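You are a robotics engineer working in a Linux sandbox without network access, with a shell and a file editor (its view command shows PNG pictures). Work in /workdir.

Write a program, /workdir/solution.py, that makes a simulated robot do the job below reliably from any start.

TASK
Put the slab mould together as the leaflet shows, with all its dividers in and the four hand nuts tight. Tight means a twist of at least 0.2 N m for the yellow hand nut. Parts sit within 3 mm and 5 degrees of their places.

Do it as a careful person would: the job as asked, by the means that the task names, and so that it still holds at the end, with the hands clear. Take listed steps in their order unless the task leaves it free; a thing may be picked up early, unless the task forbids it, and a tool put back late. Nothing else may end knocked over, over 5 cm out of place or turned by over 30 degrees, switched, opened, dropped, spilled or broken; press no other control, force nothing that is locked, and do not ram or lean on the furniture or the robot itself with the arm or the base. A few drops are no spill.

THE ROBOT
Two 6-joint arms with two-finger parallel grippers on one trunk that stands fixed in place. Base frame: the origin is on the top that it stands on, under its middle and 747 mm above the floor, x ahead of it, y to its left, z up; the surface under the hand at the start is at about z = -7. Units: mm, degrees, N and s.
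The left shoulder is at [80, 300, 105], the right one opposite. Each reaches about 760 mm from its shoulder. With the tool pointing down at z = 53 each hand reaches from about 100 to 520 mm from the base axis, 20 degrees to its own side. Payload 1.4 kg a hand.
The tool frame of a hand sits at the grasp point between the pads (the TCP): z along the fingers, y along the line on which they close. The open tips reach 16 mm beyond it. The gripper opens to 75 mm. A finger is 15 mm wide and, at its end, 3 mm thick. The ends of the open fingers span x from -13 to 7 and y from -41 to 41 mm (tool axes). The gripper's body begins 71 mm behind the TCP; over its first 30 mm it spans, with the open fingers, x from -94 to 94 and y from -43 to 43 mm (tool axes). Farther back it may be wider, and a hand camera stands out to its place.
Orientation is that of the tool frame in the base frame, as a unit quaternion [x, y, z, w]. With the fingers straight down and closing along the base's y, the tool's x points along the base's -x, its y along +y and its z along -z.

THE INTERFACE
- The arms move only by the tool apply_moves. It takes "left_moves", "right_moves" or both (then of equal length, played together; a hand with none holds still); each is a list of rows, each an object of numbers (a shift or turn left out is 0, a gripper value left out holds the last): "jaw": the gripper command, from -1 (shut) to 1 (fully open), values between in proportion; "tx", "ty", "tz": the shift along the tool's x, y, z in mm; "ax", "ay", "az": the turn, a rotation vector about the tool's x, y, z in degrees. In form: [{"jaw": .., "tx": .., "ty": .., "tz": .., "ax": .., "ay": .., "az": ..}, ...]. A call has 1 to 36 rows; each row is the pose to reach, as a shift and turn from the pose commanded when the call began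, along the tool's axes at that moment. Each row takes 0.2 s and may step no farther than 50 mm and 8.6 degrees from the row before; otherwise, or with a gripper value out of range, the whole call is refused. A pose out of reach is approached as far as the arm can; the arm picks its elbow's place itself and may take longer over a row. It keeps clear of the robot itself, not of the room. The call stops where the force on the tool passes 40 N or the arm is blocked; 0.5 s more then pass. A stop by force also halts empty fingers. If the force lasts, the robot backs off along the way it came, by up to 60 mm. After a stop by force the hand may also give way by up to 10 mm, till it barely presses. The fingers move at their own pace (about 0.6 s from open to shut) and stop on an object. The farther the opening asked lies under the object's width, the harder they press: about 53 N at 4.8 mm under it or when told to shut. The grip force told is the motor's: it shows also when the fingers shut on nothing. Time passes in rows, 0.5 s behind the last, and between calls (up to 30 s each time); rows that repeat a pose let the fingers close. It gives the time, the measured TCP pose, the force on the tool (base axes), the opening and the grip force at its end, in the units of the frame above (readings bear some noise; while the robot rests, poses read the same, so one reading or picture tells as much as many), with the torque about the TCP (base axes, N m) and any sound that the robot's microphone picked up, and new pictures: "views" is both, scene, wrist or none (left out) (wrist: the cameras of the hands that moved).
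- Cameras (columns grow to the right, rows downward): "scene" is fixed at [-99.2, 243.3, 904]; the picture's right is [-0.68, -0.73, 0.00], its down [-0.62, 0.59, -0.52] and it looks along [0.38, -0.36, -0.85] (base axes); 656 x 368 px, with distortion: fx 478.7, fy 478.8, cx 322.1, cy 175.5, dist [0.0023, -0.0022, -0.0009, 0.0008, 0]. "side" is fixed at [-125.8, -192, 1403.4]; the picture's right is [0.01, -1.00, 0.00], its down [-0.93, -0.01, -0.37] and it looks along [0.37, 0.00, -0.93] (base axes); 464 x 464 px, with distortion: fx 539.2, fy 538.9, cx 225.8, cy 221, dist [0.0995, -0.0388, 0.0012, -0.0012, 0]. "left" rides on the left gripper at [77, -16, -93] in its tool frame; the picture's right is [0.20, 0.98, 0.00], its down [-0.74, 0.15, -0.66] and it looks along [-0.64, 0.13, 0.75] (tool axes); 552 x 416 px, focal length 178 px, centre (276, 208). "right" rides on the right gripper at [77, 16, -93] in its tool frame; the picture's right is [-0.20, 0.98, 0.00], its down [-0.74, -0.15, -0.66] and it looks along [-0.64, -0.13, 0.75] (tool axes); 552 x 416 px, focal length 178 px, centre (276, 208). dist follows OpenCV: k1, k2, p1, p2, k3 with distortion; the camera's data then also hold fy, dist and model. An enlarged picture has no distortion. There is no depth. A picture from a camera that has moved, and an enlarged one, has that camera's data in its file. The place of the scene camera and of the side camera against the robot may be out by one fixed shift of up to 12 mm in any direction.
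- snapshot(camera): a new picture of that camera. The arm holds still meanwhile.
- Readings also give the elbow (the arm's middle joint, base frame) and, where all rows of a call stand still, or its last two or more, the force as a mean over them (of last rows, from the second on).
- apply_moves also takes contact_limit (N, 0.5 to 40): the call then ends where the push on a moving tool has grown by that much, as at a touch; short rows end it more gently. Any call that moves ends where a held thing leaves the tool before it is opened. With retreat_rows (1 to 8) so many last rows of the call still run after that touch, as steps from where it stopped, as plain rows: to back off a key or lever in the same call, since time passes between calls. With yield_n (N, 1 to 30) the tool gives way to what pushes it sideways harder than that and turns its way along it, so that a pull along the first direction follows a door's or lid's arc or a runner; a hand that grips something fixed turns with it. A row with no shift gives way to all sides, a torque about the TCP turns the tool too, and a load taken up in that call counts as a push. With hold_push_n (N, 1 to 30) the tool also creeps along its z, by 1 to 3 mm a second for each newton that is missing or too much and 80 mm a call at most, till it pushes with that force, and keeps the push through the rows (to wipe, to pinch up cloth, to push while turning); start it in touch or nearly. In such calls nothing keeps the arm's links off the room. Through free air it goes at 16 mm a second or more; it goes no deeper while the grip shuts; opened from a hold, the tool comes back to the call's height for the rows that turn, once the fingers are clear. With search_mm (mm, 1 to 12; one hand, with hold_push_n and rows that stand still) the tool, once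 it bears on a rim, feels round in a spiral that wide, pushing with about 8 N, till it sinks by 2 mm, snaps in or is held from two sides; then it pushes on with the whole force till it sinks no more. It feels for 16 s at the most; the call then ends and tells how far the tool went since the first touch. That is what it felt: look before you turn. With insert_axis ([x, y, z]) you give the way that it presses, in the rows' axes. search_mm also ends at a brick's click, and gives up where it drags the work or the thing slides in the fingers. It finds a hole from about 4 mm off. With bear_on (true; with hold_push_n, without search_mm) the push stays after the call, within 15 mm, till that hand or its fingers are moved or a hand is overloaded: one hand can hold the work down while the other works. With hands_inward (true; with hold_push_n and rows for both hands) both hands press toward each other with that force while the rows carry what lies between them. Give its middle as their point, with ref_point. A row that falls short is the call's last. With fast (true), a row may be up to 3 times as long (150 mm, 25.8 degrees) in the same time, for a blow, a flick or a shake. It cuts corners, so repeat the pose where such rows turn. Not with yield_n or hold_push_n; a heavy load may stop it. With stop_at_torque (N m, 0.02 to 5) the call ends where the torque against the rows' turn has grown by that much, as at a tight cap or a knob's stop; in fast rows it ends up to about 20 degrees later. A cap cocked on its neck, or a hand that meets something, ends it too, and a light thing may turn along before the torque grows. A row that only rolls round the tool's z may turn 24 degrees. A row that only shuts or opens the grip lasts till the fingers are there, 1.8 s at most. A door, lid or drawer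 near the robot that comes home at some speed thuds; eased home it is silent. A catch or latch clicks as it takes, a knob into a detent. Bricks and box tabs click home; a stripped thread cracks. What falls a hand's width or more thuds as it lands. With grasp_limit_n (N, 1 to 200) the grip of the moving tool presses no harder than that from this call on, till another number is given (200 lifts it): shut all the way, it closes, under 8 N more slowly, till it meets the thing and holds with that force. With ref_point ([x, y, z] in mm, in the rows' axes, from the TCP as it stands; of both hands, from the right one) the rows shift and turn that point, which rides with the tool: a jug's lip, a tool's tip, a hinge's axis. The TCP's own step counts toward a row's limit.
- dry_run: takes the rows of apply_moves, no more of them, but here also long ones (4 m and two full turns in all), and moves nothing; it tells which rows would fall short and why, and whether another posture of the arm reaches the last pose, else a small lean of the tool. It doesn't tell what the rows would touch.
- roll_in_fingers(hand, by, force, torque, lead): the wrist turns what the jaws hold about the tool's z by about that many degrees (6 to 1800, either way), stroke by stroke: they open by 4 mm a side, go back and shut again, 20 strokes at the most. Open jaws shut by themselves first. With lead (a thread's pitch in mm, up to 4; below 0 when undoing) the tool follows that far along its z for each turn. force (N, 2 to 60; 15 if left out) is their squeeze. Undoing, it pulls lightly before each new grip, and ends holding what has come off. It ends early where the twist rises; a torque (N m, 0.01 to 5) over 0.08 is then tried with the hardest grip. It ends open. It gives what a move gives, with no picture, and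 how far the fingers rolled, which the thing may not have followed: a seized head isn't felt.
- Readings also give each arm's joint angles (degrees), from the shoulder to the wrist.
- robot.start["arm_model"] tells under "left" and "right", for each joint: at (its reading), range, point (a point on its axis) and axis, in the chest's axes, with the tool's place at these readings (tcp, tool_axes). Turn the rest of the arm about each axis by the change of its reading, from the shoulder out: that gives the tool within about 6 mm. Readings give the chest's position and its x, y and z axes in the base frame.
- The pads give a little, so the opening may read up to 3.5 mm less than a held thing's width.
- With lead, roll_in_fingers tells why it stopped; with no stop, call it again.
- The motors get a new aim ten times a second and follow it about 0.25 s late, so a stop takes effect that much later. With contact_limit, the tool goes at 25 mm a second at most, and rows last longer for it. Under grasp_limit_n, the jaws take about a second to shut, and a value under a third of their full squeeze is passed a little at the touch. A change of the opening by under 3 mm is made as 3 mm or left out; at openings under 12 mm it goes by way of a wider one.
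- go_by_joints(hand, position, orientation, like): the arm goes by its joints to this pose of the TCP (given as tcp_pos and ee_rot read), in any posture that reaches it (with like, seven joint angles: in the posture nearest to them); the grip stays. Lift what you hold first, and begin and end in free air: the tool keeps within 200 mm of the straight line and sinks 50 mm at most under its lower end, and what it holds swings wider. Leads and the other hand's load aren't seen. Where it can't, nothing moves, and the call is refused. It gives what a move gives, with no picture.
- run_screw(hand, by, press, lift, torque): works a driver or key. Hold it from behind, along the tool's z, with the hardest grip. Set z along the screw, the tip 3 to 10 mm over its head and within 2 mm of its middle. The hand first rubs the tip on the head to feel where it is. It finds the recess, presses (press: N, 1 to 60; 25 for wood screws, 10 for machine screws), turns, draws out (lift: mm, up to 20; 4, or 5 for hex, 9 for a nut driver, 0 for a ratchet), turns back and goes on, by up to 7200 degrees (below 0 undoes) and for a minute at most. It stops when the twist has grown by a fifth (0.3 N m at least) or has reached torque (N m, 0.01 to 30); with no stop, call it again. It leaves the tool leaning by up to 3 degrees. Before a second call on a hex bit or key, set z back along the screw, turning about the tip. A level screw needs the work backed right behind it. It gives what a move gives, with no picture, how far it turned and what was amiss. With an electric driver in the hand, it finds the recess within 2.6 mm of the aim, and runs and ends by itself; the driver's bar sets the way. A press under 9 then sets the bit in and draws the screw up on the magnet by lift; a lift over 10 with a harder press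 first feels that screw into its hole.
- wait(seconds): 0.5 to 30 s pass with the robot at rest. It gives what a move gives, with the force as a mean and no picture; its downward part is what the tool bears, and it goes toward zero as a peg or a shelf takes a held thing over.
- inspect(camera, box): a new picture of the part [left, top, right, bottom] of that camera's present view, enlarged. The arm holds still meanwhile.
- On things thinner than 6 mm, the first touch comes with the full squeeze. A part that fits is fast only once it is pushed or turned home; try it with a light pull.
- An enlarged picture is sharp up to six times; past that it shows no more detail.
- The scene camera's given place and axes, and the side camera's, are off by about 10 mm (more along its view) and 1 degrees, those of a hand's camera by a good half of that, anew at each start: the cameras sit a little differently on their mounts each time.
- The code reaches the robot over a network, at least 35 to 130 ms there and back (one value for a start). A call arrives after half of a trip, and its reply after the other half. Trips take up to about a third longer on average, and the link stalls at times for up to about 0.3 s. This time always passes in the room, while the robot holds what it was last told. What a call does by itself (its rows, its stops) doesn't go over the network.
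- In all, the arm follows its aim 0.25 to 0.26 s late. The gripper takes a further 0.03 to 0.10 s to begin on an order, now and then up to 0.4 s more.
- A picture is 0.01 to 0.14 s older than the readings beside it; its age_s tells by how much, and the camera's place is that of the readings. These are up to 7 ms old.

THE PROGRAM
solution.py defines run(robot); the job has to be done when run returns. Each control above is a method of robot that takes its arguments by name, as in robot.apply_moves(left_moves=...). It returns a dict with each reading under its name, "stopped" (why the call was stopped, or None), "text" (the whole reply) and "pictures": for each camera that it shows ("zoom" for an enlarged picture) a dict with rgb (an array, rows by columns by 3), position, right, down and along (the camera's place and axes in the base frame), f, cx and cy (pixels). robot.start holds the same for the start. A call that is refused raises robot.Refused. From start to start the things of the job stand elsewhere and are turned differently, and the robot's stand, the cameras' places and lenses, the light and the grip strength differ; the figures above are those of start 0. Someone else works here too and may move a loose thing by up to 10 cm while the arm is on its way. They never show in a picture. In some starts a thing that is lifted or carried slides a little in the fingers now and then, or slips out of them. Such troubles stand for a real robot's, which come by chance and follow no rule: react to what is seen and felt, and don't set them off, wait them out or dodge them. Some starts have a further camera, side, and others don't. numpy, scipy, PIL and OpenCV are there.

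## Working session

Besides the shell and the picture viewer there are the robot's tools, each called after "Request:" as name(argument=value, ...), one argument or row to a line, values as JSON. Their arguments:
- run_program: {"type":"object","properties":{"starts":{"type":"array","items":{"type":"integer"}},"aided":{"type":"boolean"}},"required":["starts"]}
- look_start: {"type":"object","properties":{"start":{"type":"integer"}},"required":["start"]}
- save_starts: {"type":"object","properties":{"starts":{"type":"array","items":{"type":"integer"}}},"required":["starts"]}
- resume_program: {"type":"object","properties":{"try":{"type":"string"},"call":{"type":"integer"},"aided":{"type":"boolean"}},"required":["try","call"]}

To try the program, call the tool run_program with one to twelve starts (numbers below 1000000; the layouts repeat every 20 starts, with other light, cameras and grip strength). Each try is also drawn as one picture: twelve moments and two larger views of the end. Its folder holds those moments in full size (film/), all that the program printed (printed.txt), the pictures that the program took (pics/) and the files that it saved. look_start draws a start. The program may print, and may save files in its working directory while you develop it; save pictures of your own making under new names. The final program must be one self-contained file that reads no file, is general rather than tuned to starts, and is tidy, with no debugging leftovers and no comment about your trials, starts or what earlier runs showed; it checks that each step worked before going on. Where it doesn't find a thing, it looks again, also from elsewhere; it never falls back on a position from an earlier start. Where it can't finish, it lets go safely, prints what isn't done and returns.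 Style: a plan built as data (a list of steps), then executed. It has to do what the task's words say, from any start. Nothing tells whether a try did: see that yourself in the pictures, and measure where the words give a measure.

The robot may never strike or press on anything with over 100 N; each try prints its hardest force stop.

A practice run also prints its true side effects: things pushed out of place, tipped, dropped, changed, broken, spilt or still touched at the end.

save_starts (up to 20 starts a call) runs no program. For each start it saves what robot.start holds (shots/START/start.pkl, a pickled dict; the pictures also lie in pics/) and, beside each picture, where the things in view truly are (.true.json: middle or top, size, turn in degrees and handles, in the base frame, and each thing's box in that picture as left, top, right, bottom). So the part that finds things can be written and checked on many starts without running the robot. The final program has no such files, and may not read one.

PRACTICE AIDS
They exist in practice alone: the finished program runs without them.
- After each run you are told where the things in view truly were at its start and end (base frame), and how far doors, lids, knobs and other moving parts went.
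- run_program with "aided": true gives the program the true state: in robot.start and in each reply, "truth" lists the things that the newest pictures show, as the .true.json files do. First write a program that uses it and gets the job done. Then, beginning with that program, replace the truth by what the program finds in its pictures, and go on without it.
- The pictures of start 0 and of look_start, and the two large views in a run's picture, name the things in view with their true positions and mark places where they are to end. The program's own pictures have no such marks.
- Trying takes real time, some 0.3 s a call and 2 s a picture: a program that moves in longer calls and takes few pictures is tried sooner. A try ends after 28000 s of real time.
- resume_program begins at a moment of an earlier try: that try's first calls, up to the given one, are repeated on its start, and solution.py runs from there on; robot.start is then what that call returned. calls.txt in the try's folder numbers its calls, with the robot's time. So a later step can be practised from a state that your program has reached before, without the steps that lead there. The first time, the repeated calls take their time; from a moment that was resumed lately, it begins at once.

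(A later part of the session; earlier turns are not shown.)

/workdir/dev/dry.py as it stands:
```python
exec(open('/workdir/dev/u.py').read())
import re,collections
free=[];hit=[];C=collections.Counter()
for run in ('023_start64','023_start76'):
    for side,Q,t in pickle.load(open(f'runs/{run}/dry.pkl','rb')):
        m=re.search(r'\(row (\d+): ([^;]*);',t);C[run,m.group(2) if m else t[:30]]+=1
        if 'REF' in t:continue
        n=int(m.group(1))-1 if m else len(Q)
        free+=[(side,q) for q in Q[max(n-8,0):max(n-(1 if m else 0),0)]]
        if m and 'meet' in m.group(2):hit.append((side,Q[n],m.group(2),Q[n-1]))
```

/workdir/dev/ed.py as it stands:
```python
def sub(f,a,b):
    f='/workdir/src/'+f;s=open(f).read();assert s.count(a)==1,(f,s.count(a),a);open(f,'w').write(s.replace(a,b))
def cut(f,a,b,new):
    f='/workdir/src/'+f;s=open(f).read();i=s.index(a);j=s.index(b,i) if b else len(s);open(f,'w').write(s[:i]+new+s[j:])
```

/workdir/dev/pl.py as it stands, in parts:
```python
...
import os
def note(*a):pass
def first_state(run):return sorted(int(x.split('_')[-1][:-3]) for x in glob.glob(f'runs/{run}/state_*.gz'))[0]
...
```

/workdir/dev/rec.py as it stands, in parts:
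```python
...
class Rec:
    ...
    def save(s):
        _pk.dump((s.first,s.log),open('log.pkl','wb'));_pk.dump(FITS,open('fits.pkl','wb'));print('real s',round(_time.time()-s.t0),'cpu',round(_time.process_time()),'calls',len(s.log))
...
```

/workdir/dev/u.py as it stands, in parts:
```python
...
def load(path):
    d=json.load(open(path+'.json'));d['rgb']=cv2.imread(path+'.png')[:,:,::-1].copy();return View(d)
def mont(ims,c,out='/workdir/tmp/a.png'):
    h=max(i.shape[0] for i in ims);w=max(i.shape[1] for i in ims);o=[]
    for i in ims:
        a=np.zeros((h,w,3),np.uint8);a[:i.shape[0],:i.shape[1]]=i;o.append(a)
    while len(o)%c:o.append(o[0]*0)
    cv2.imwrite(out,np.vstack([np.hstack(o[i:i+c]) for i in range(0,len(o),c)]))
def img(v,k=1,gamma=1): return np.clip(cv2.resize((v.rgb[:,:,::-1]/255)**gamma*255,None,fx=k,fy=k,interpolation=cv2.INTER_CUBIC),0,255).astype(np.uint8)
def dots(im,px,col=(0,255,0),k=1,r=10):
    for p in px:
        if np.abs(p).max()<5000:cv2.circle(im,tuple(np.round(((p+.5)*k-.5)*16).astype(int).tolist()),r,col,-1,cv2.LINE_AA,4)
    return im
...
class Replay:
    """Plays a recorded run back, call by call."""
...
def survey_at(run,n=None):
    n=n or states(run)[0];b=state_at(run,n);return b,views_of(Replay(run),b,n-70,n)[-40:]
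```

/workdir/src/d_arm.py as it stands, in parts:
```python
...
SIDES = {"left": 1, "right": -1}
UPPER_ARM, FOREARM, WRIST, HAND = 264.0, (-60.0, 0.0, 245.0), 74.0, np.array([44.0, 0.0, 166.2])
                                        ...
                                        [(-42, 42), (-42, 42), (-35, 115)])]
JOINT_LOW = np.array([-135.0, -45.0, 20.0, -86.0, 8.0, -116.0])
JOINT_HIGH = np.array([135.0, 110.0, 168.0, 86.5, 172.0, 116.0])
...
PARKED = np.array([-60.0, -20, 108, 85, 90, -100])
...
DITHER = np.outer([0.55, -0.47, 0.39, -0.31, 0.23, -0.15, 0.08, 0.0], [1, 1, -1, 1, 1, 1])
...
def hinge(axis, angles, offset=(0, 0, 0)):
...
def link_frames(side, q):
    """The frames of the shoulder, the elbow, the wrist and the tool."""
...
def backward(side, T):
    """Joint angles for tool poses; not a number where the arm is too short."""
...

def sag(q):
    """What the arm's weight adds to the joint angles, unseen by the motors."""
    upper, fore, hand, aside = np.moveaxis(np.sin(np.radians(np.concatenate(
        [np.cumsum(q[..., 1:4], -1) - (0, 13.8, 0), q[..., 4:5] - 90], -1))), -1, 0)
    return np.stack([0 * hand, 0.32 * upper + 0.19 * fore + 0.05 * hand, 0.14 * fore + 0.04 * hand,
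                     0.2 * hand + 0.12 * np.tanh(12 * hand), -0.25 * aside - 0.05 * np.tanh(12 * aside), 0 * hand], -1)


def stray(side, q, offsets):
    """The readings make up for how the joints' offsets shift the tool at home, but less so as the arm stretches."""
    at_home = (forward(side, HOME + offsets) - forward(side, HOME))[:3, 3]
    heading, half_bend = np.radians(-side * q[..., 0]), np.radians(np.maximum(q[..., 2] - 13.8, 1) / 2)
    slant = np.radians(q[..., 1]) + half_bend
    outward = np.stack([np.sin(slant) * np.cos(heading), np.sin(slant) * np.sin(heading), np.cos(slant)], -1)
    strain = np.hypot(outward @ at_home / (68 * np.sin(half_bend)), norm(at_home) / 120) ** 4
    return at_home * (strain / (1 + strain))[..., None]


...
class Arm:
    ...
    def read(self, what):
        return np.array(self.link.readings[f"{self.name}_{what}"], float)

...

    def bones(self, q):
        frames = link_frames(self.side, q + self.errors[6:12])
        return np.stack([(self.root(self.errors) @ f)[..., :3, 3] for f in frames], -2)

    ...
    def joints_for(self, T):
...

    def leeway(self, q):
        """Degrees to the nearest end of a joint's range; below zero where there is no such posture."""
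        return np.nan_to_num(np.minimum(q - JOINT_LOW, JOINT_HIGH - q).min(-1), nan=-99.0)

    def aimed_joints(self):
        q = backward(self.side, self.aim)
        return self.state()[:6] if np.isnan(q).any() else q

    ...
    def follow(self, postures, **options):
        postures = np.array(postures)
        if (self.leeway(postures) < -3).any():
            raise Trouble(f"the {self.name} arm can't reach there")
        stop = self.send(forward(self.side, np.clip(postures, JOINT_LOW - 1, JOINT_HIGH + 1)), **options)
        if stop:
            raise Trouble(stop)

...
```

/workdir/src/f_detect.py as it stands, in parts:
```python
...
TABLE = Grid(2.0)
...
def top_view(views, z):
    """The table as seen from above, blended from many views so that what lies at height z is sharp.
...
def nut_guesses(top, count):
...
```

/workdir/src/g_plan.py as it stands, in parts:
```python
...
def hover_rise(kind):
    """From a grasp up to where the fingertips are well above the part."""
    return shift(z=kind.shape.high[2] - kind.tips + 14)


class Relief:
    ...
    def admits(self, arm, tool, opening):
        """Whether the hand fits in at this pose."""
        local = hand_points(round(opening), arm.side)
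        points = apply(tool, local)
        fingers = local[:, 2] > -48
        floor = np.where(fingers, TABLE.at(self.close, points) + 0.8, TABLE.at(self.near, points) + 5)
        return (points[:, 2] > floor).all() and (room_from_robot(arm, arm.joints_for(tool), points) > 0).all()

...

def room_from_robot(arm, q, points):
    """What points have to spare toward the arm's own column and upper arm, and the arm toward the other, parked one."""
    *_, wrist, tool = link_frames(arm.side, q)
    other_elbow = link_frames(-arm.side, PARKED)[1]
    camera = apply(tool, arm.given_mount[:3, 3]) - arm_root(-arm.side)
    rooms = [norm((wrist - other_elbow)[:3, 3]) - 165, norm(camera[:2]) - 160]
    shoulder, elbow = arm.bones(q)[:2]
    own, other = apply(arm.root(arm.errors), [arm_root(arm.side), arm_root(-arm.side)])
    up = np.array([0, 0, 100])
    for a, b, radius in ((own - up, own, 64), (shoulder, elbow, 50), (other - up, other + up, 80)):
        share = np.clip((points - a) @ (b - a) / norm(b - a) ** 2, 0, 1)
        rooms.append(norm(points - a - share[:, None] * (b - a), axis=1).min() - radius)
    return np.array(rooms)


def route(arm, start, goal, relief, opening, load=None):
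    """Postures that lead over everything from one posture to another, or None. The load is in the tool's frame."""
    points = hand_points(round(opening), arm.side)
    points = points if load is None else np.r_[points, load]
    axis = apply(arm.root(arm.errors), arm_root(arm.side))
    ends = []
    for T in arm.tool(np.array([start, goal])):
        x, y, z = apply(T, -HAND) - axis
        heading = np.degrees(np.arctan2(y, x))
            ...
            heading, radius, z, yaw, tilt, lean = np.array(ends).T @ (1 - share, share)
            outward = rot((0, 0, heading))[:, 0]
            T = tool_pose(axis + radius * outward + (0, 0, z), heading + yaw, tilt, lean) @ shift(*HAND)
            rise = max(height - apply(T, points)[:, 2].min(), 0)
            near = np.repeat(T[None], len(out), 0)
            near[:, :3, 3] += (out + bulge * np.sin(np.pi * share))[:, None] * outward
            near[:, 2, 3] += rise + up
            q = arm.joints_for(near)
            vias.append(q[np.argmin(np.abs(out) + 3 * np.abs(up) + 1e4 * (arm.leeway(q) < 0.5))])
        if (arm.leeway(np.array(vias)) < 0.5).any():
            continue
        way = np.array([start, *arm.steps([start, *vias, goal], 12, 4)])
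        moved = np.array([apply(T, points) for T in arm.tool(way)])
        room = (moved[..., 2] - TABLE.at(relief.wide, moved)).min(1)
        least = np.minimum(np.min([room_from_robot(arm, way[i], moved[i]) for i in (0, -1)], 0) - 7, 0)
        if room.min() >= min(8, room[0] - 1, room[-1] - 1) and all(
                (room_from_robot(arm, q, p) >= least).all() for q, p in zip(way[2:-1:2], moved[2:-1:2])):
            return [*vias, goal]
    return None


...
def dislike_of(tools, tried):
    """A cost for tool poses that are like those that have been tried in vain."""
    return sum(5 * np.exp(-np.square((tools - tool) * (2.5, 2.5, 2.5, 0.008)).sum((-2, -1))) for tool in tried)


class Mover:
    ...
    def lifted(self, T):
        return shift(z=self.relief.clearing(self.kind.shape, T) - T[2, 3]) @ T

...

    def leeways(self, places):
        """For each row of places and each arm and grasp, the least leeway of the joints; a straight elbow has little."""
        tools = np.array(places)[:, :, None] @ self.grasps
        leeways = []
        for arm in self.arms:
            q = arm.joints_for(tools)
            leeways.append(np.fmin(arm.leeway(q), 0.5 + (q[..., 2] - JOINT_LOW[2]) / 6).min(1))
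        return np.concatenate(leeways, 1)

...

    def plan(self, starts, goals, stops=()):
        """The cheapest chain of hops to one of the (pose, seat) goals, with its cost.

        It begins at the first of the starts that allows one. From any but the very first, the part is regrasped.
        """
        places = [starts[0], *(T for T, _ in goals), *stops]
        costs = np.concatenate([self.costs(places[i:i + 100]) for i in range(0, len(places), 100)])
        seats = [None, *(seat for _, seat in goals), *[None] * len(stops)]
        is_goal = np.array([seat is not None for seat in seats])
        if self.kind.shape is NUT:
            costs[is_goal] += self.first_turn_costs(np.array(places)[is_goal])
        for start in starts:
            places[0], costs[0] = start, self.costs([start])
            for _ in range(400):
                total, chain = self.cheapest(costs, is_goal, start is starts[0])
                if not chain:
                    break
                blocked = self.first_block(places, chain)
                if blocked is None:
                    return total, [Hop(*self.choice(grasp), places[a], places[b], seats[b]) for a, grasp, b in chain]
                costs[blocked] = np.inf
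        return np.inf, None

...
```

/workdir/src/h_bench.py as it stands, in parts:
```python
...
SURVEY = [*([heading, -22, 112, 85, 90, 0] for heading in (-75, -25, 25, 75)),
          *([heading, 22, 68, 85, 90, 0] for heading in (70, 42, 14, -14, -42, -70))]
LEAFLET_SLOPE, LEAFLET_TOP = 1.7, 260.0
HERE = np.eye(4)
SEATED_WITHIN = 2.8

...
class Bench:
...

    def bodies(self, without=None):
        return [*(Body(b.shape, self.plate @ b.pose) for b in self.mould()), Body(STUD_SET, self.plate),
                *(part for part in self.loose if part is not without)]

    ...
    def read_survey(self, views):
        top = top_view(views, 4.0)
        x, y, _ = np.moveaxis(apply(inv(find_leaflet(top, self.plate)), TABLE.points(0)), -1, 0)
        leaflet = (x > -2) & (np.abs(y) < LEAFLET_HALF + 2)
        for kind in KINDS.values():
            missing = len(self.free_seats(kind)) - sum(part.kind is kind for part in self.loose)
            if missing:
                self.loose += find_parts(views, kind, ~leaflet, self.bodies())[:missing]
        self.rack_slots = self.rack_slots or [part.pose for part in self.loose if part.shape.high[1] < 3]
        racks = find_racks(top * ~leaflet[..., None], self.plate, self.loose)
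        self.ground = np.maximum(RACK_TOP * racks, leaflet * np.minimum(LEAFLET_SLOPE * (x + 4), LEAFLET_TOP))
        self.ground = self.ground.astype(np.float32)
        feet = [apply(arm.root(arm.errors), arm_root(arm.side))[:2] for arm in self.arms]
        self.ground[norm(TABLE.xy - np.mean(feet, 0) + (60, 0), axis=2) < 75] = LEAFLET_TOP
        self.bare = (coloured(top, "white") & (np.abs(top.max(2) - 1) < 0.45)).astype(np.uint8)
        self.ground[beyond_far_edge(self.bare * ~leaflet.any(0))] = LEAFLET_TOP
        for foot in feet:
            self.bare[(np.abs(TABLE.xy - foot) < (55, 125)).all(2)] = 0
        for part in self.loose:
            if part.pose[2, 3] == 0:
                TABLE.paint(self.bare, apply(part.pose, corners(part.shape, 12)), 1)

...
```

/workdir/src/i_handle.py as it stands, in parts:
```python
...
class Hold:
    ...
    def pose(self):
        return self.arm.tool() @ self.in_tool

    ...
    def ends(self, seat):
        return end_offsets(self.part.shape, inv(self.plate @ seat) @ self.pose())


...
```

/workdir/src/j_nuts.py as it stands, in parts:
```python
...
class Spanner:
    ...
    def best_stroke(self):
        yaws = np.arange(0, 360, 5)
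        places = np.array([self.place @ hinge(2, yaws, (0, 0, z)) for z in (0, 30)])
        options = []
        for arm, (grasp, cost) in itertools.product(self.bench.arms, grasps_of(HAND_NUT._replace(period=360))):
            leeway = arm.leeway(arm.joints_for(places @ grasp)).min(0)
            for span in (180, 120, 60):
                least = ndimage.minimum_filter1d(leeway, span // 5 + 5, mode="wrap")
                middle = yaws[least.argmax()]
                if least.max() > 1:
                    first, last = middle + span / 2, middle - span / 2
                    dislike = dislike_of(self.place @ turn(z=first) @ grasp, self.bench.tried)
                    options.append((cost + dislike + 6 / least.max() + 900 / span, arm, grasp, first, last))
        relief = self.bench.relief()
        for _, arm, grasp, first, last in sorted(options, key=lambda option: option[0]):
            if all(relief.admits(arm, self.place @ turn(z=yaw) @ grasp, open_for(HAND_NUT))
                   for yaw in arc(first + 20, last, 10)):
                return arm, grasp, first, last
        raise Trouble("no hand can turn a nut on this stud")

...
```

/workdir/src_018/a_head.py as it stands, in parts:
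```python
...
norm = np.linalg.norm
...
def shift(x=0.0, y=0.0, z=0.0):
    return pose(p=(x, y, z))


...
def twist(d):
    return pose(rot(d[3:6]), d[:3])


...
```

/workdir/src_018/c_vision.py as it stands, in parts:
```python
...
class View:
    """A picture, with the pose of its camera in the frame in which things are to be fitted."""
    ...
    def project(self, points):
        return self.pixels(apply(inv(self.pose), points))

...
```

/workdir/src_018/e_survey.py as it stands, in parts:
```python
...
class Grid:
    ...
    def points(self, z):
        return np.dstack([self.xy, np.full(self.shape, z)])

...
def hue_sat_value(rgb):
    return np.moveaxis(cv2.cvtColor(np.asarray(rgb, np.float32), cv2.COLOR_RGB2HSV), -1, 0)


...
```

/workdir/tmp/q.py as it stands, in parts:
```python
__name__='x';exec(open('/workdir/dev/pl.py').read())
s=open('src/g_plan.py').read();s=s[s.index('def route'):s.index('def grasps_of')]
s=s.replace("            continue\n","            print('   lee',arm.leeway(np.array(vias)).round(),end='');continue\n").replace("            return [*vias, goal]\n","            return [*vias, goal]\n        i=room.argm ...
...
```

View /workdir/tmp/a.png

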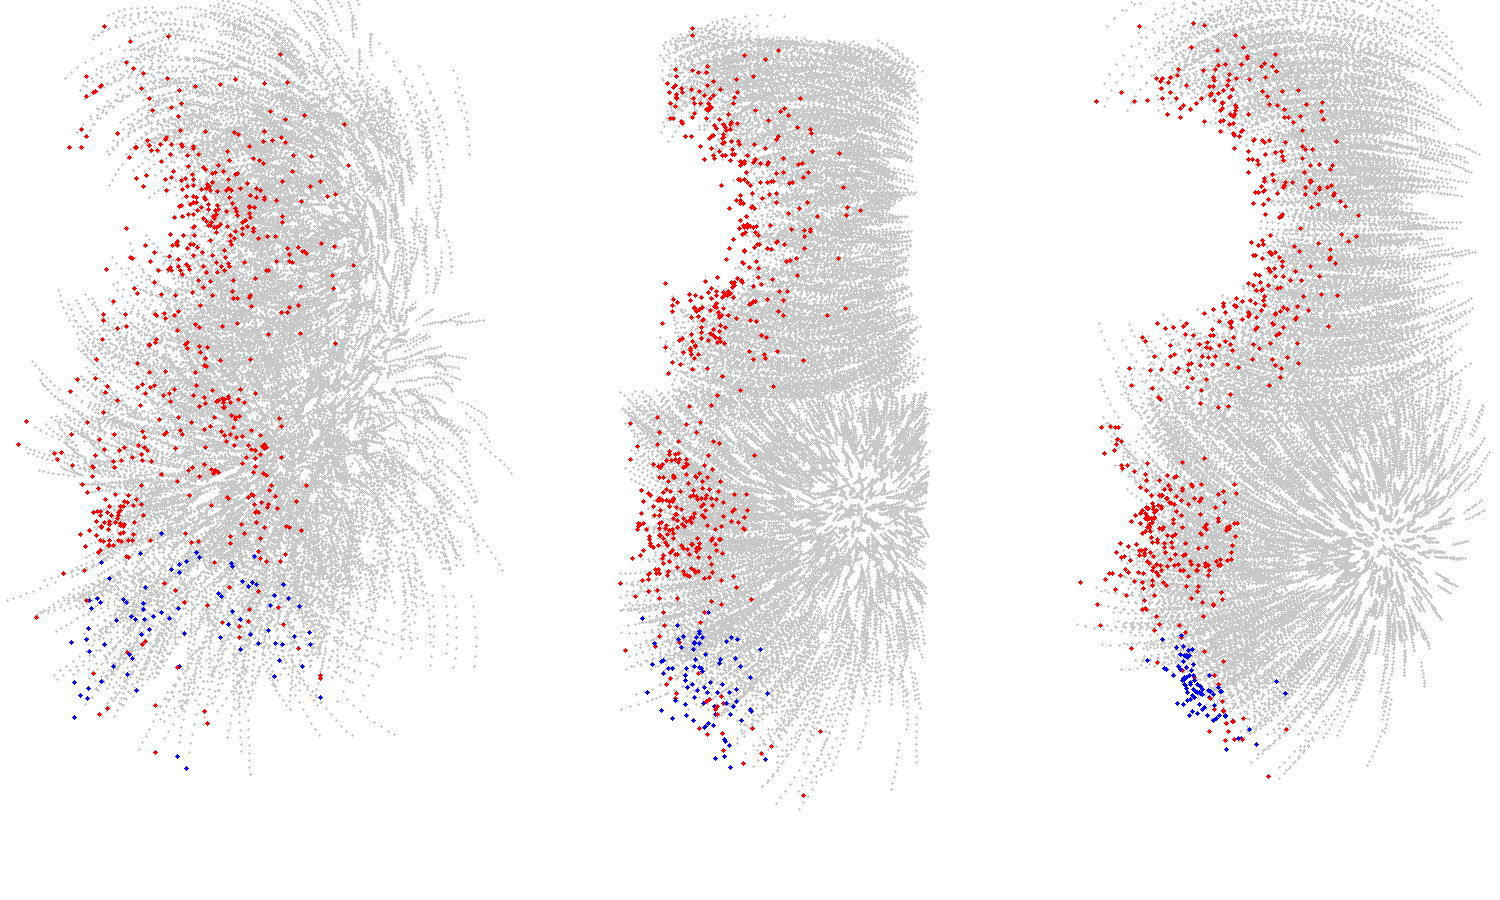

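```bash
cd /workdir && cat > tmp/t.py <<'EOF'
exec(open('/workdir/dev/dry.py').read())
from scipy.optimize import least_squares
M=np.diag([1,-1,1,1.])
Q=np.array([q for s,q in free]+[h[1] for h in hit]);y=np.r_[np.ones(len(free)),-np.ones(len(hit))]
sh,el,wr,tl=link_frames(1,Q);osh,oel,owr,otl=link_frames(-1,PARKED)
def seg(P,a,b):
    d=b-a;t=np.clip(((P-a)*d).sum(-1)/(d*d).sum(-1),0,1);return norm(P-a-t[...,None]*d,axis=-1)
x0=np.array([77,-16,-93,25, -5,25,0,10, -5,-25,0,10, -60,25,-85,35,-60,-25,-85,35, -44,0,-150,40,   0,0,74,45, -60,0,74,40, 0,0,0,45,
   50,100, -20,60,60, 45,-100,600, 45,45,60,0.])
def rooms(x,I=slice(None)):
    S=x[:36].reshape(9,4);F=[tl]*6+[wr]*3
    P=np.stack([f[I,:3,:3]@s[:3]+f[I,:3,3] for f,s in zip(F,S)],1);rc,hc,mx,rm,hm,rb,bx,bz,ru,ro,re,cx=x[36:]
    A=np.array
    d=[seg(P,A([60+cx,300,0]),A([60+cx,300,hc]))-rc,seg(P,A([60+cx,-300,0]),A([60+cx,-300,hc]))-rc,seg(P,A([mx,0,-50]),A([mx,0,hm]))-rm,seg(P,A([mx,0,hm]),A([bx,0,bz]))-rb,
       seg(P,sh[I,None,:3,3],el[I,None,:3,3])-ru,seg(P,osh[:3,3],oel[:3,3])-ro,seg(P,oel[:3,3],owr[:3,3])-re]
    return np.stack(d,2)-S[:,3,None]
r=rooms(x0).min((1,2));I=np.flatnonzero((r<70)|(y<0));print(len(I));w=np.where(y[I]<0,3,1)
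x=x0
for tau in (10,5,2):
    def f(x):
        R=rooms(x,I).reshape(len(I),-1);m=R.min(1);r=m-tau*np.log(np.exp(-(R-m[:,None])/tau).sum(1))
        return np.r_[w*np.log1p(np.exp(np.clip(-y[I]*r/3,-50,50))),(x-x0)/25]
    x=least_squares(f,x,max_nfev=15,loss='soft_l1',f_scale=4).x;R=rooms(x);r=R.min((1,2))
    print(tau,np.percentile(r[y<0],[1,10,50,90,99,100]),np.percentile(r[y>0],[0,.1,.5,1,2]))
print(x[:36].reshape(9,4).round(),x[36:].round());np.save('tmp/self.npy',x)
c=np.zeros((9,7),int)
for i in np.flatnonzero(y<0):c[np.unravel_index(R[i].argmin(),(9,7))]+=1
print(c)
EOF
time python3 tmp/t.py
```

```text
16450
10 [-19.68 -11.85  -4.7    3.34   8.71  12.23] [-28.61  -5.23   0.4    2.85   6.27]
5 [-23.22 -14.76  -7.34  -0.07   4.29   8.93] [-28.35  -6.72  -1.32   0.84   4.12]
2 [-24.03 -15.52  -8.06  -0.73   3.76   7.19] [-28.06  -7.41  -1.99   0.02   3.42]
[[  83.  -19. -123.   21.]
 [   6.   33.   -3.    8.]
 [  -8.  -13.  -14.   33.]
 [ -39.    6.  -68.   59.]
 [ -89.  -39.  -71.   17.]
 [ -61.   21. -144.   49.]
 [   0.    9.   74.   36.]
 [ -89.  -27.   68.    9.]
 [ -33.   14.   19.   52.]] [ 121.    0.   20.   31.   41.   17. -161.  586.   43.   38.   56.  -40.]
[[  2   3   0  57 130   2   0]
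 [ 53   0   3   1  16   0   0]
 [ 59  14  41  15  17   0   0]
 [  6   4   5  21  33   3   0]
 [  3   1   2  63   4  10   0]
 [  0   0   0   5   0   0   0]
 [  0   0   0   0   0   0   0]
 [  0   0   0   9   0  54   8]
 [  0   0   0   0   0   2   2]]
real	3m8.471s
user	3m9.705s
sys	0m4.117s
```

```bash
cd /workdir && cat > tmp/t.py <<'EOF'
exec(open('/workdir/dev/dry.py').read())
from scipy.optimize import least_squares
Q=np.array([q for s,q in free]+[h[1] for h in hit]);y=np.r_[np.ones(len(free)),-np.ones(len(hit))]
sh,el,wr,tl=link_frames(1,Q);osh,oel,owr,otl=link_frames(-1,PARKED)
def seg(P,a,b):
    d=b-a;t=np.clip(((P-a)*d).sum(-1)/(d*d).sum(-1),0,1);return norm(P-a-t[...,None]*d,axis=-1)
x0=np.array([83,-19,-123,30, 0,22,0,18, 0,-22,0,18, -30,0,-50,45,-60,0,-85,55, -44,0,-150,45,  -80,0,70,35, -20,0,10,50,
   55,100, 0,40,55, 17,-161,586, 34,30,50,0., 0,-20,75,45])
def rooms(x,I=slice(None)):
    S=x[:32].reshape(8,4);F=[tl]*6+[wr]*2
    P=np.stack([f[I,:3,:3]@s[:3]+f[I,:3,3] for f,s in zip(F,S)],1);rc,hc,mx,hm,rm,rb,bx,bz,ru,ro,re,cx,fx,fz,fy,rf=x[32:]
    A=np.array;Pa=P.copy();Pa[...,1]=np.abs(P[...,1])
    d=[seg(Pa,A([60+cx,300,0]),A([60+cx,300,hc]))-rc,seg(Pa,A([60+fx,300-fy,fz]),A([60+fx,300+fy,fz]))-rf,seg(P,A([mx,0,-50]),A([mx,0,hm]))-rm,seg(P,A([mx,0,hm]),A([bx,0,bz]))-rb,
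       seg(P,sh[I,None,:3,3],el[I,None,:3,3])-ru,seg(P,osh[:3,3],oel[:3,3])-ro,seg(P,oel[:3,3],owr[:3,3])-re]
    return np.stack(d,2)-S[:,3,None]
r=rooms(x0).min((1,2));I=np.flatnonzero((r<45)|(y<0));print(len(I));w=np.where(y[I]<0,3,1)
x=x0
for tau in (6,2):
    def f(x):
        R=rooms(x,I).reshape(len(I),-1);m=R.min(1);r=m-tau*np.log(np.exp(-(R-m[:,None])/tau).sum(1))
        return np.r_[w*np.log1p(np.exp(np.clip(-y[I]*r/3,-50,50))),(x-x0)/5]
    x=least_squares(f,x,max_nfev=20,loss='soft_l1',f_scale=6).x;R=rooms(x);r=R.min((1,2))
    print(tau,np.percentile(r[y<0],[1,10,50,90,99,100]),np.percentile(r[y>0],[0,.1,.5,1,2]))
print(x[:32].reshape(8,4).round(),x[32:].round());np.save('tmp/self.npy',x)
c=np.zeros((8,7),int)
for i in np.flatnonzero(y<0):c[np.unravel_index(R[i].argmin(),(8,7))]+=1
print(c)
ims=[]
for s in (4,24,16,36,8,12):
    d=pickle.load(open(f'shots/{s}/start.pkl','rb'))
    v=View(d['pictures']['scene']);im=img(v);mx,hm,rm,rb,bx,bz=x[34:40];dots(im,v.project(np.linspace((mx,0,hm),(bx,0,bz),30)),r=20)
    a=np.arange(0,6.3,.2)
    for z in (0,hm):dots(im,v.project(np.c_[mx+rm*np.cos(a),rm*np.sin(a),z+0*a]),(0,0,255),r=14)
    ims.append(im)
mont(ims,2)
EOF
time python3 tmp/t.py
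```

```text
9577
6 [-18.75 -12.65  -5.34   1.34   5.32   7.84] [-9.81 -4.84 -0.42  2.23  5.56]
2 [-20.83 -14.33  -7.36  -1.17   2.74   7.29] [-11.75  -6.59  -1.85   0.63   3.86]
[[  90.  -19. -109.   18.]
 [   4.   25.    7.   11.]
 [  -2.  -19.    2.   20.]
 [ -22.    2.  -60.   57.]
 [ -54.   -2.  -77.   60.]
 [ -44.    0. -150.   45.]
 [ -77.  -19.   61.   26.]
 [ -27.    3.   11.   52.]] [  61.  102.    6.   58.   35.   19. -168.  584.   34.   33.   52.    0.    1.   24.   73.   43.]
[[55  4  2 54 72  2  0]
 [11 35  4  0  0  0  0]
 [12 52 33  2  0  0  0]
 [61 13 14  4  0  0  0]
 [33  4 21 79  0  7  0]
 [ 0  0  0  0  0  0  0]
 [ 0  0  0  9  0 47 13]
 [ 0  0  0  0  0  0  5]]
real	1m56.468s
user	2m1.787s
sys	0m0.285s
```

View /workdir/tmp/a.png

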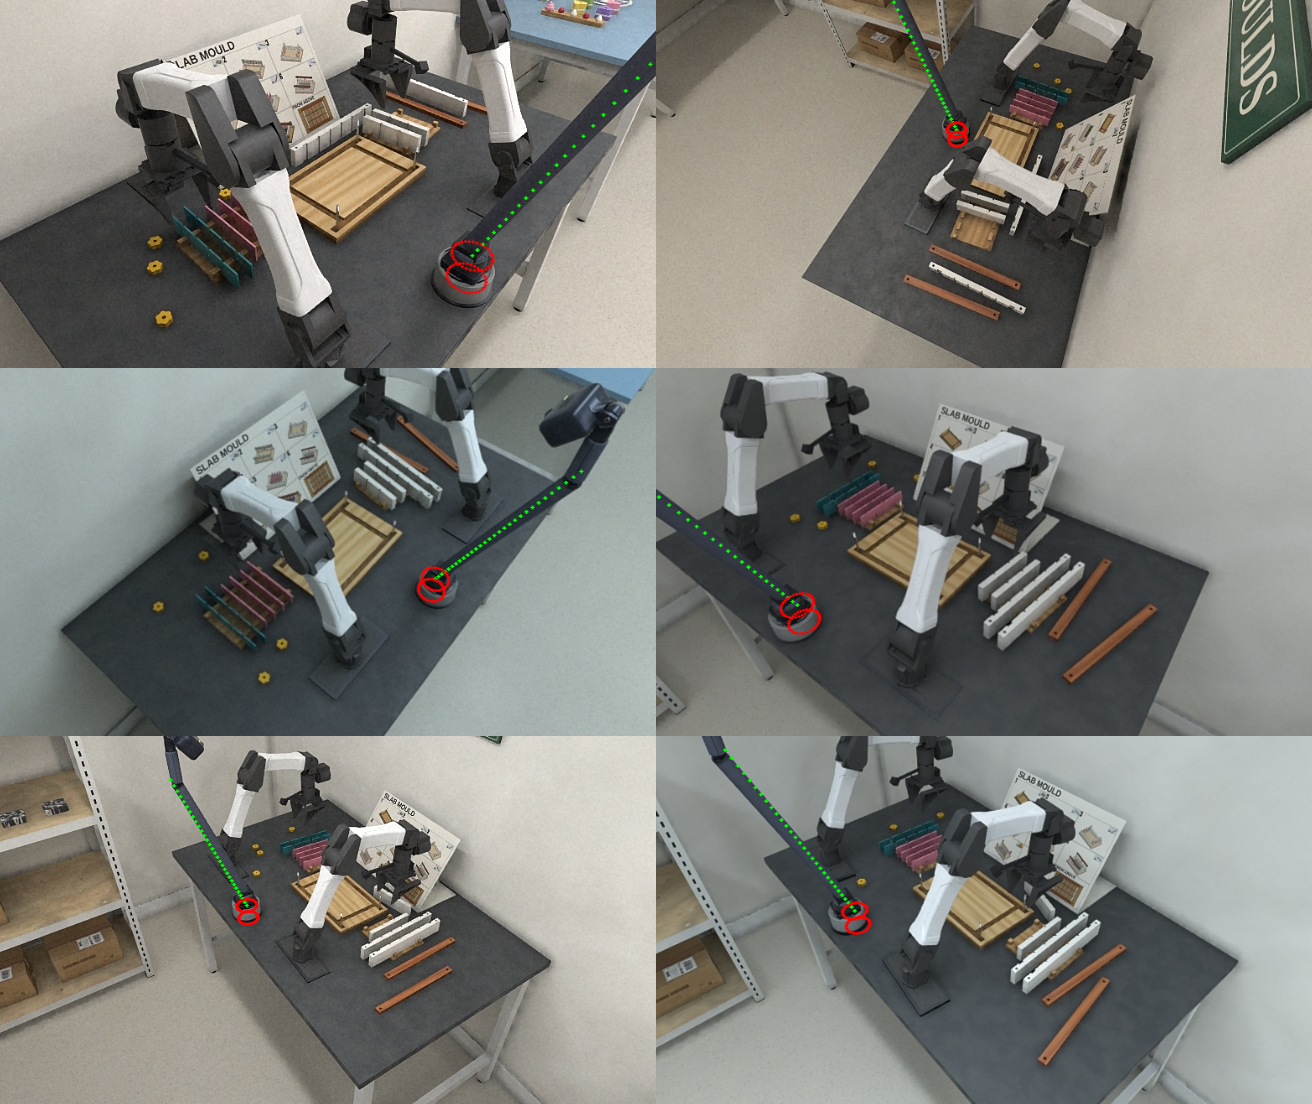

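```bash
cd /workdir && cat >> dev/u.py <<'EOF'
def aims_of(run):
    R=Replay(run);rd=lambda r,s:pose(Rotation.from_quat(r[s+'_ee_rot']).as_matrix(),r[s+'_tcp_pos']);A={s:rd(R.start,s) for s in SIDES}
    for i,(n,k,r) in enumerate(R.log):
        for s in SIDES:
            if s+'_moves' in k and 'refused' not in r:
                W=np.array([A[s]@twist([row[a] for a in ('tx','ty','tz','ax','ay','az')]) for row in k[s+'_moves']])
                A[s]=rd(r,s) if r['stopped'] or 'out of reach' in r['text'] else W[-1]
                yield i+1,s,backward(SIDES[s],W),np.delete(r[s+'_joint angles'],2),r
EOF
cat > tmp/t.py <<'EOF'
exec(open('/workdir/dev/u.py').read())
for run in sorted(glob.glob('runs/021*')):
    run=run[5:];E={s:[] for s in SIDES};P={s:[] for s in SIDES}
    for n,s,W,q,r in aims_of(run):
        if len(W)>8 and np.abs(W[-8:]-W[-1]-DITHER).max()<.02:E[s].append(W[-1]-q)
        elif len(W)>10:P[s].append(W[-1]-q)
        if run=='021_start65' and (389<n<394 or 816<n<821):print(n,W[-1],W[-1]-q)
    if E['left'] and E['right']:print(run[-2:],*[f"{s[0]} {np.std(E[s],0)[:4]} plain90 {np.percentile(np.abs(P[s]),80,0)[:4]}" for s in SIDES])
EOF
python3 tmp/t.py
```

```text
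60 l [0.09 0.17 0.51 0.31] plain90 [0.3  0.56 0.71 0.37] r [0.4  0.45 0.61 0.27] plain90 [0.3  0.65 0.8  0.51]
61 l [0.13 0.17 0.21 0.21] plain90 [0.3  0.55 0.6  0.62] r [0.05 0.3  0.32 0.33] plain90 [0.37 0.61 0.5  0.51]
62 l [0.08 0.34 0.25 0.17] plain90 [0.24 0.62 0.6  0.5 ] r [0.07 0.24 0.23 0.19] plain90 [0.3  0.52 0.45 0.45]
63 l [0.11 0.15 0.13 0.11] plain90 [0.19 0.36 0.5  0.48] r [0.07 0.21 0.35 0.16] plain90 [0.24 0.45 0.53 0.35]
390 [ 50.55  57.42  29.3   85.25 101.77  46.11] [ 0.25  0.62 -0.5  -0.05  0.47  0.31]
391 [ 50.53  54.91  41.15  75.89 101.76  46.08] [ 0.13 -0.09 -0.25  0.19  0.46  0.18]
392 [ 50.53  54.79  42.09  75.09 101.76  46.09] [ 0.03 -0.21  0.89 -0.61  0.06  0.09]
393 [ 50.58  54.57  42.87  74.57 101.81  46.17] [ 0.08 -0.33 -0.03  0.17  0.01  0.07]
817 [ 46.02  47.82  47.94  70.45 106.14  41.  ] [-0.38 -0.58  1.04 -0.65  0.14  0.1 ]
818 [ 46.05  47.19  55.67  63.36 106.15  41.03] [-0.25 -0.41  0.47 -0.64  0.15 -0.07]
819 [ 46.05  47.2   56.34  62.68 106.15  41.04] [-0.25 -0.   -0.26 -0.02 -0.05 -0.06]
820 [ 45.77  47.22  56.06  62.72 106.11  40.99] [ 0.07 -0.08  0.66 -0.48 -0.09 -0.01]
65 l [0.07 0.25 0.41 0.29] plain90 [0.28 0.35 0.6  0.52] r [0.11 0.21 0.25 0.2 ] plain90 [0.22 0.59 0.63 0.52]
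66 l [0.09 0.12 0.28 0.21] plain90 [0.22 0.4  0.49 0.44] r [0.1  0.29 0.4  0.29] plain90 [0.31 0.56 0.73 0.66]
68 l [0.11 0.22 0.35 0.24] plain90 [0.3  0.5  0.6  0.46] r [0.19 0.23 0.24 0.14] plain90 [0.22 0.4  0.46 0.45]
72 l [0.1  0.2  0.21 0.16] plain90 [0.24 0.45 0.64 0.4 ] r [0.11 0.25 0.24 0.2 ] plain90 [0.3  0.54 0.65 0.57]
73 l [0.07 0.15 0.24 0.18] plain90 [0.28 0.45 0.41 0.39] r [0.14 0.25 0.24 0.21] plain90 [0.27 0.41 0.5  0.43]
78 l [0.1  0.13 0.23 0.15] plain90 [0.2  0.4  0.63 0.5 ] r [0.1  0.16 0.35 0.17] plain90 [0.64 0.47 0.84 0.54]
```

```bash
cd /workdir && cp -r src src_021 && cat > tmp/e.py <<'EOF'
exec(open('/workdir/dev/ed.py').read())
sub('d_arm.py','''def sag(q):''','''def room_to_robot(q, balls=None):
    """Millimetres that the hand and wrist, or balls in the tool's frame, have to spare toward the rest of the robot.

    It is reckoned for the left arm, of which the right one is a mirror image; the other arm is taken to be parked.
    """
    shoulder, elbow, wrist, tool = link_frames(1, q)
    groups = [(tool, HAND_BALLS), (wrist, WRIST_BALLS)] if balls is None else [(tool, balls)]
    middles = np.concatenate([b[:, :3] @ T[..., :3, :3].swapaxes(-1, -2) + T[..., None, :3, 3] for T, b in groups], -2)
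    radii = np.concatenate([b[:, 3] for _, b in groups])
    other = [T[:3, 3] for T in link_frames(-1, PARKED)]
    room = np.inf
    for a, b, radius in (*ROBOT_RODS, (shoulder[..., None, :3, 3], elbow[..., None, :3, 3], 34),
                         (other[0], other[1], 33), (other[1], other[2], 52)):
        rod, off = np.subtract(b, a), middles - a
        share = np.clip((off * rod).sum(-1) / np.square(rod).sum(-1), 0, 1)
        room = np.minimum(room, (norm(off - share[..., None] * rod, axis=-1) - radii).min(-1) - radius)
    return room


def slack(q):
    """Degrees to the nearest end of a joint's range; below zero where there is no such posture."""
    return np.nan_to_num(np.minimum(q - JOINT_LOW, JOINT_HIGH - q).min(-1), nan=-99.0)


def leeway(q):
    """The joints' slack, or less where the hand comes near the robot itself."""
    least = np.array(slack(q))
    least[least > 0] = np.minimum(least[least > 0], (room_to_robot(q[least > 0]) - 3) / 3)
    return least


def reach_left(q):
    """Millimetres by which the arm can still stretch."""
    return (UPPER_ARM + norm(FOREARM)) * (1 - np.cos(np.radians(q[..., 2] - STRAIGHT_ELBOW) / 2))


def sag(q):''')
sub('d_arm.py','''JOINT_LOW =''','''STRAIGHT_ELBOW = 13.8
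# Balls (x, y, z, radius) that stand for the left hand and wrist; rods (end, end, radius) for the feet and the mast.
HAND_BALLS = np.array([(90, -19, -109, 18), (0, 22, 4, 16), (0, -22, 4, 16), (-22, 0, -60, 57), (-54, 0, -77, 60)])
WRIST_BALLS = np.array([(-77, -19, 61, 26), (-27, 3, 11, 52)])
ROBOT_RODS = [*(((60, y, 0), (60, y, 102), 61) for y in (300, -300)),
              *(((60, y - 73, 24), (60, y + 73, 24), 43) for y in (300, -300)),
              ((4, 0, 0), (4, 0, 58), 38), ((6, 0, 58), (-168, 0, 584), 19)]
JOINT_LOW =''')
sub('d_arm.py','(0, 13.8, 0)','(0, STRAIGHT_ELBOW, 0)')
sub('d_arm.py','q[..., 2] - 13.8, 1)','q[..., 2] - STRAIGHT_ELBOW, 1)')
cut('d_arm.py','    def leeway(self, q):','    def aimed_joints','')
cut('d_arm.py','    def bones(self, q):','    def bodies','')
sub('d_arm.py','if (self.leeway(postures) < -3).any():','if (slack(postures) < -3).any():')
import re,glob
for f in glob.glob('/workdir/src/*.py'):
    s=open(f).read();open(f,'w').write(s.replace('arm.leeway(','leeway('))
sub('i_handle.py','if leeway(posture) < -3:','if slack(posture) < -3:')
sub('j_nuts.py','''            leeway = leeway(arm.joints_for(places @ grasp)).min(0)''','''            q = arm.joints_for(places @ grasp)
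            free = np.fmin(leeway(q), reach_left(q) / 4).min(0)''')
sub('j_nuts.py','minimum_filter1d(leeway,','minimum_filter1d(free,')
cut('g_plan.py','def room_from_robot','def route','')
sub('g_plan.py','''return (points[:, 2] > floor).all() and (room_from_robot(arm, arm.joints_for(tool), points) > 0).all()''','return (points[:, 2] > floor).all()')
cut('g_plan.py','        least = np.minimum(np.min([room_from','    return None','''        gaps = [room_to_robot(way) - 8]
        if load is not None:
            gaps.append(room_to_robot(way, np.c_[load * (1, arm.side, 1), np.zeros(len(load))]))
        if keeps_clear(room - 8, 1) and all(keeps_clear(gap, 4) for gap in gaps):
            return [*vias, goal]
''')
sub('g_plan.py','def route(','''def keeps_clear(gaps, allowance):
    """Whether the gaps along a way stay above zero, or else hardly smaller than at its ends."""
    return gaps.min() >= min(0, gaps[0] - allowance, gaps[-1] - allowance)


def route(''')
sub('g_plan.py','1e4 * (leeway(q) < 0.5))])','1e4 * (leeway(q) < 0.5) + 30 * (leeway(q) < 3))])')
cut('g_plan.py','    def leeways(self','    def plan(','''    def postures(self, places):
        """The joint angles for each row of places, each place in it, and each arm and grasp."""
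        tools = np.array(places)[:, :, None] @ self.grasps
        return np.concatenate([arm.joints_for(tools) for arm in self.arms], 2)

    def costs(self, places):
        """For each place and each arm and grasp, the cost of handling the part there; infinite if out of reach."""
        q = self.postures([[shift(z=-4) @ T, hover_rise(self.kind) @ T, self.lifted(T)] for T in places])
        free = leeway(q).min(1)
        costs = np.tile(self.grasp_costs + dislike_of(np.array(places)[:, None] @ self.grasps, self.tried), 2)
        return np.where(free > 0.5, costs + 6 / np.maximum(free, 0.5) + 25 / reach_left(q).min(1), np.inf)

    def first_turn_costs(self, places):
        """A nut has to be given its first turn with the grasp that brings it."""
        q = self.postures([T @ hinge(2, np.arange(0, -201, -20), (0, 0, z)) for T in places for z in (3, 26)])
        free = (leeway(q) > 1.5).reshape(len(places), 2, *q.shape[1:3]).all(1)
        return np.where(free.all(1), 0, np.where(free[:, :7].all(1), 3, np.inf))

''')
sub('h_bench.py','''        self.ground[norm(TABLE.xy - np.mean(feet, 0) + (60, 0), axis=2) < 75] = LEAFLET_TOP
''','''        self.ground[norm(TABLE.xy - np.mean(feet, 0) + (60, 0), axis=2) < MAST_FOOT] = MAST_FOOT
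''')
sub('h_bench.py','HERE = np.eye(4)\n','MAST_FOOT = 56.0\nHERE = np.eye(4)\n')
EOF
python3 tmp/e.py; sed -i 's/^def note(\*a):pass/def note(*a):pass/' dev/pl.py; cat > tmp/t.py <<'EOF'
import sys;sys.argv=['x'];__name__='x'
exec(open('/workdir/dev/pl.py').read())
print(room_to_robot(np.array([PARKED,*SURVEY,[-6,-28.1,132.3,67.9,84.9,-17.7],[6.6,-35.6,139.3,52,77.6,-27],[42,-25.6,131.9,70.7,89,-12.6]])))
b,V=survey_at('021_start72');top=top_view(V,13)
i,j=np.round((np.array([116,144])-TABLE.low)/2).astype(int);h,s,v=hue_sat_value(top[i-8:i+8:2,j-8:j+8:2]);print(h.round(),s)
print(nut_guesses(top,9))
EOF
python3 tmp/t.py 2>&1 | head -24
```

```text
[119.37  33.28  33.28  33.28  33.28  94.09  94.09  94.09  94.09  94.09  94.09   1.38  -2.01  -3.64]
[[ 46.  50.  51.  51.  51.  51.  47.  39.]
 [ 49.  51.  50.  39.  44.  51.  51.  46.]
 [ 49.  51.  50.  47.  50.  51.  50.  42.]
 [ 43.  48.  51.  51.  51.  51.  44.  39.]
 [ 45.  48.  50.  50.  50.  48.  40. 222.]
 [191. 190. 103. 213. 225. 208. 199. 203.]
 [211. 209. 212. 211. 209. 215. 211. 209.]
 [211. 209. 211. 209. 210. 216. 212. 209.]] [[0.35 0.53 0.58 0.56 0.56 0.57 0.57 0.47]
 [0.46 0.58 0.58 0.84 0.7  0.57 0.55 0.51]
 [0.39 0.54 0.58 0.59 0.56 0.58 0.54 0.54]
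 [0.27 0.5  0.59 0.59 0.59 0.57 0.6  0.19]
 [0.19 0.39 0.5  0.52 0.53 0.51 0.35 0.03]
 [0.02 0.02 0.01 0.01 0.01 0.04 0.06 0.06]
 [0.07 0.06 0.08 0.07 0.07 0.07 0.06 0.06]
 [0.07 0.08 0.08 0.07 0.07 0.07 0.07 0.06]]
[array([[  1.,   0.,   0., 326.],
       [  0.,   1.,   0., 364.],
       [  0.,   0.,   1.,   0.],
       [  0.,   0.,   0.,   1.]]), array([[  1.,   0.,   0., 506.],
       [  0.,   1.,   0., 338.],
       [  0.,   0.,   1.,   0.],
       [  0.,   0.,   0.,   1.]]), array([[  1.,   0.,   0., 528.],
       [  0.,   1.,   0., 180.],
```

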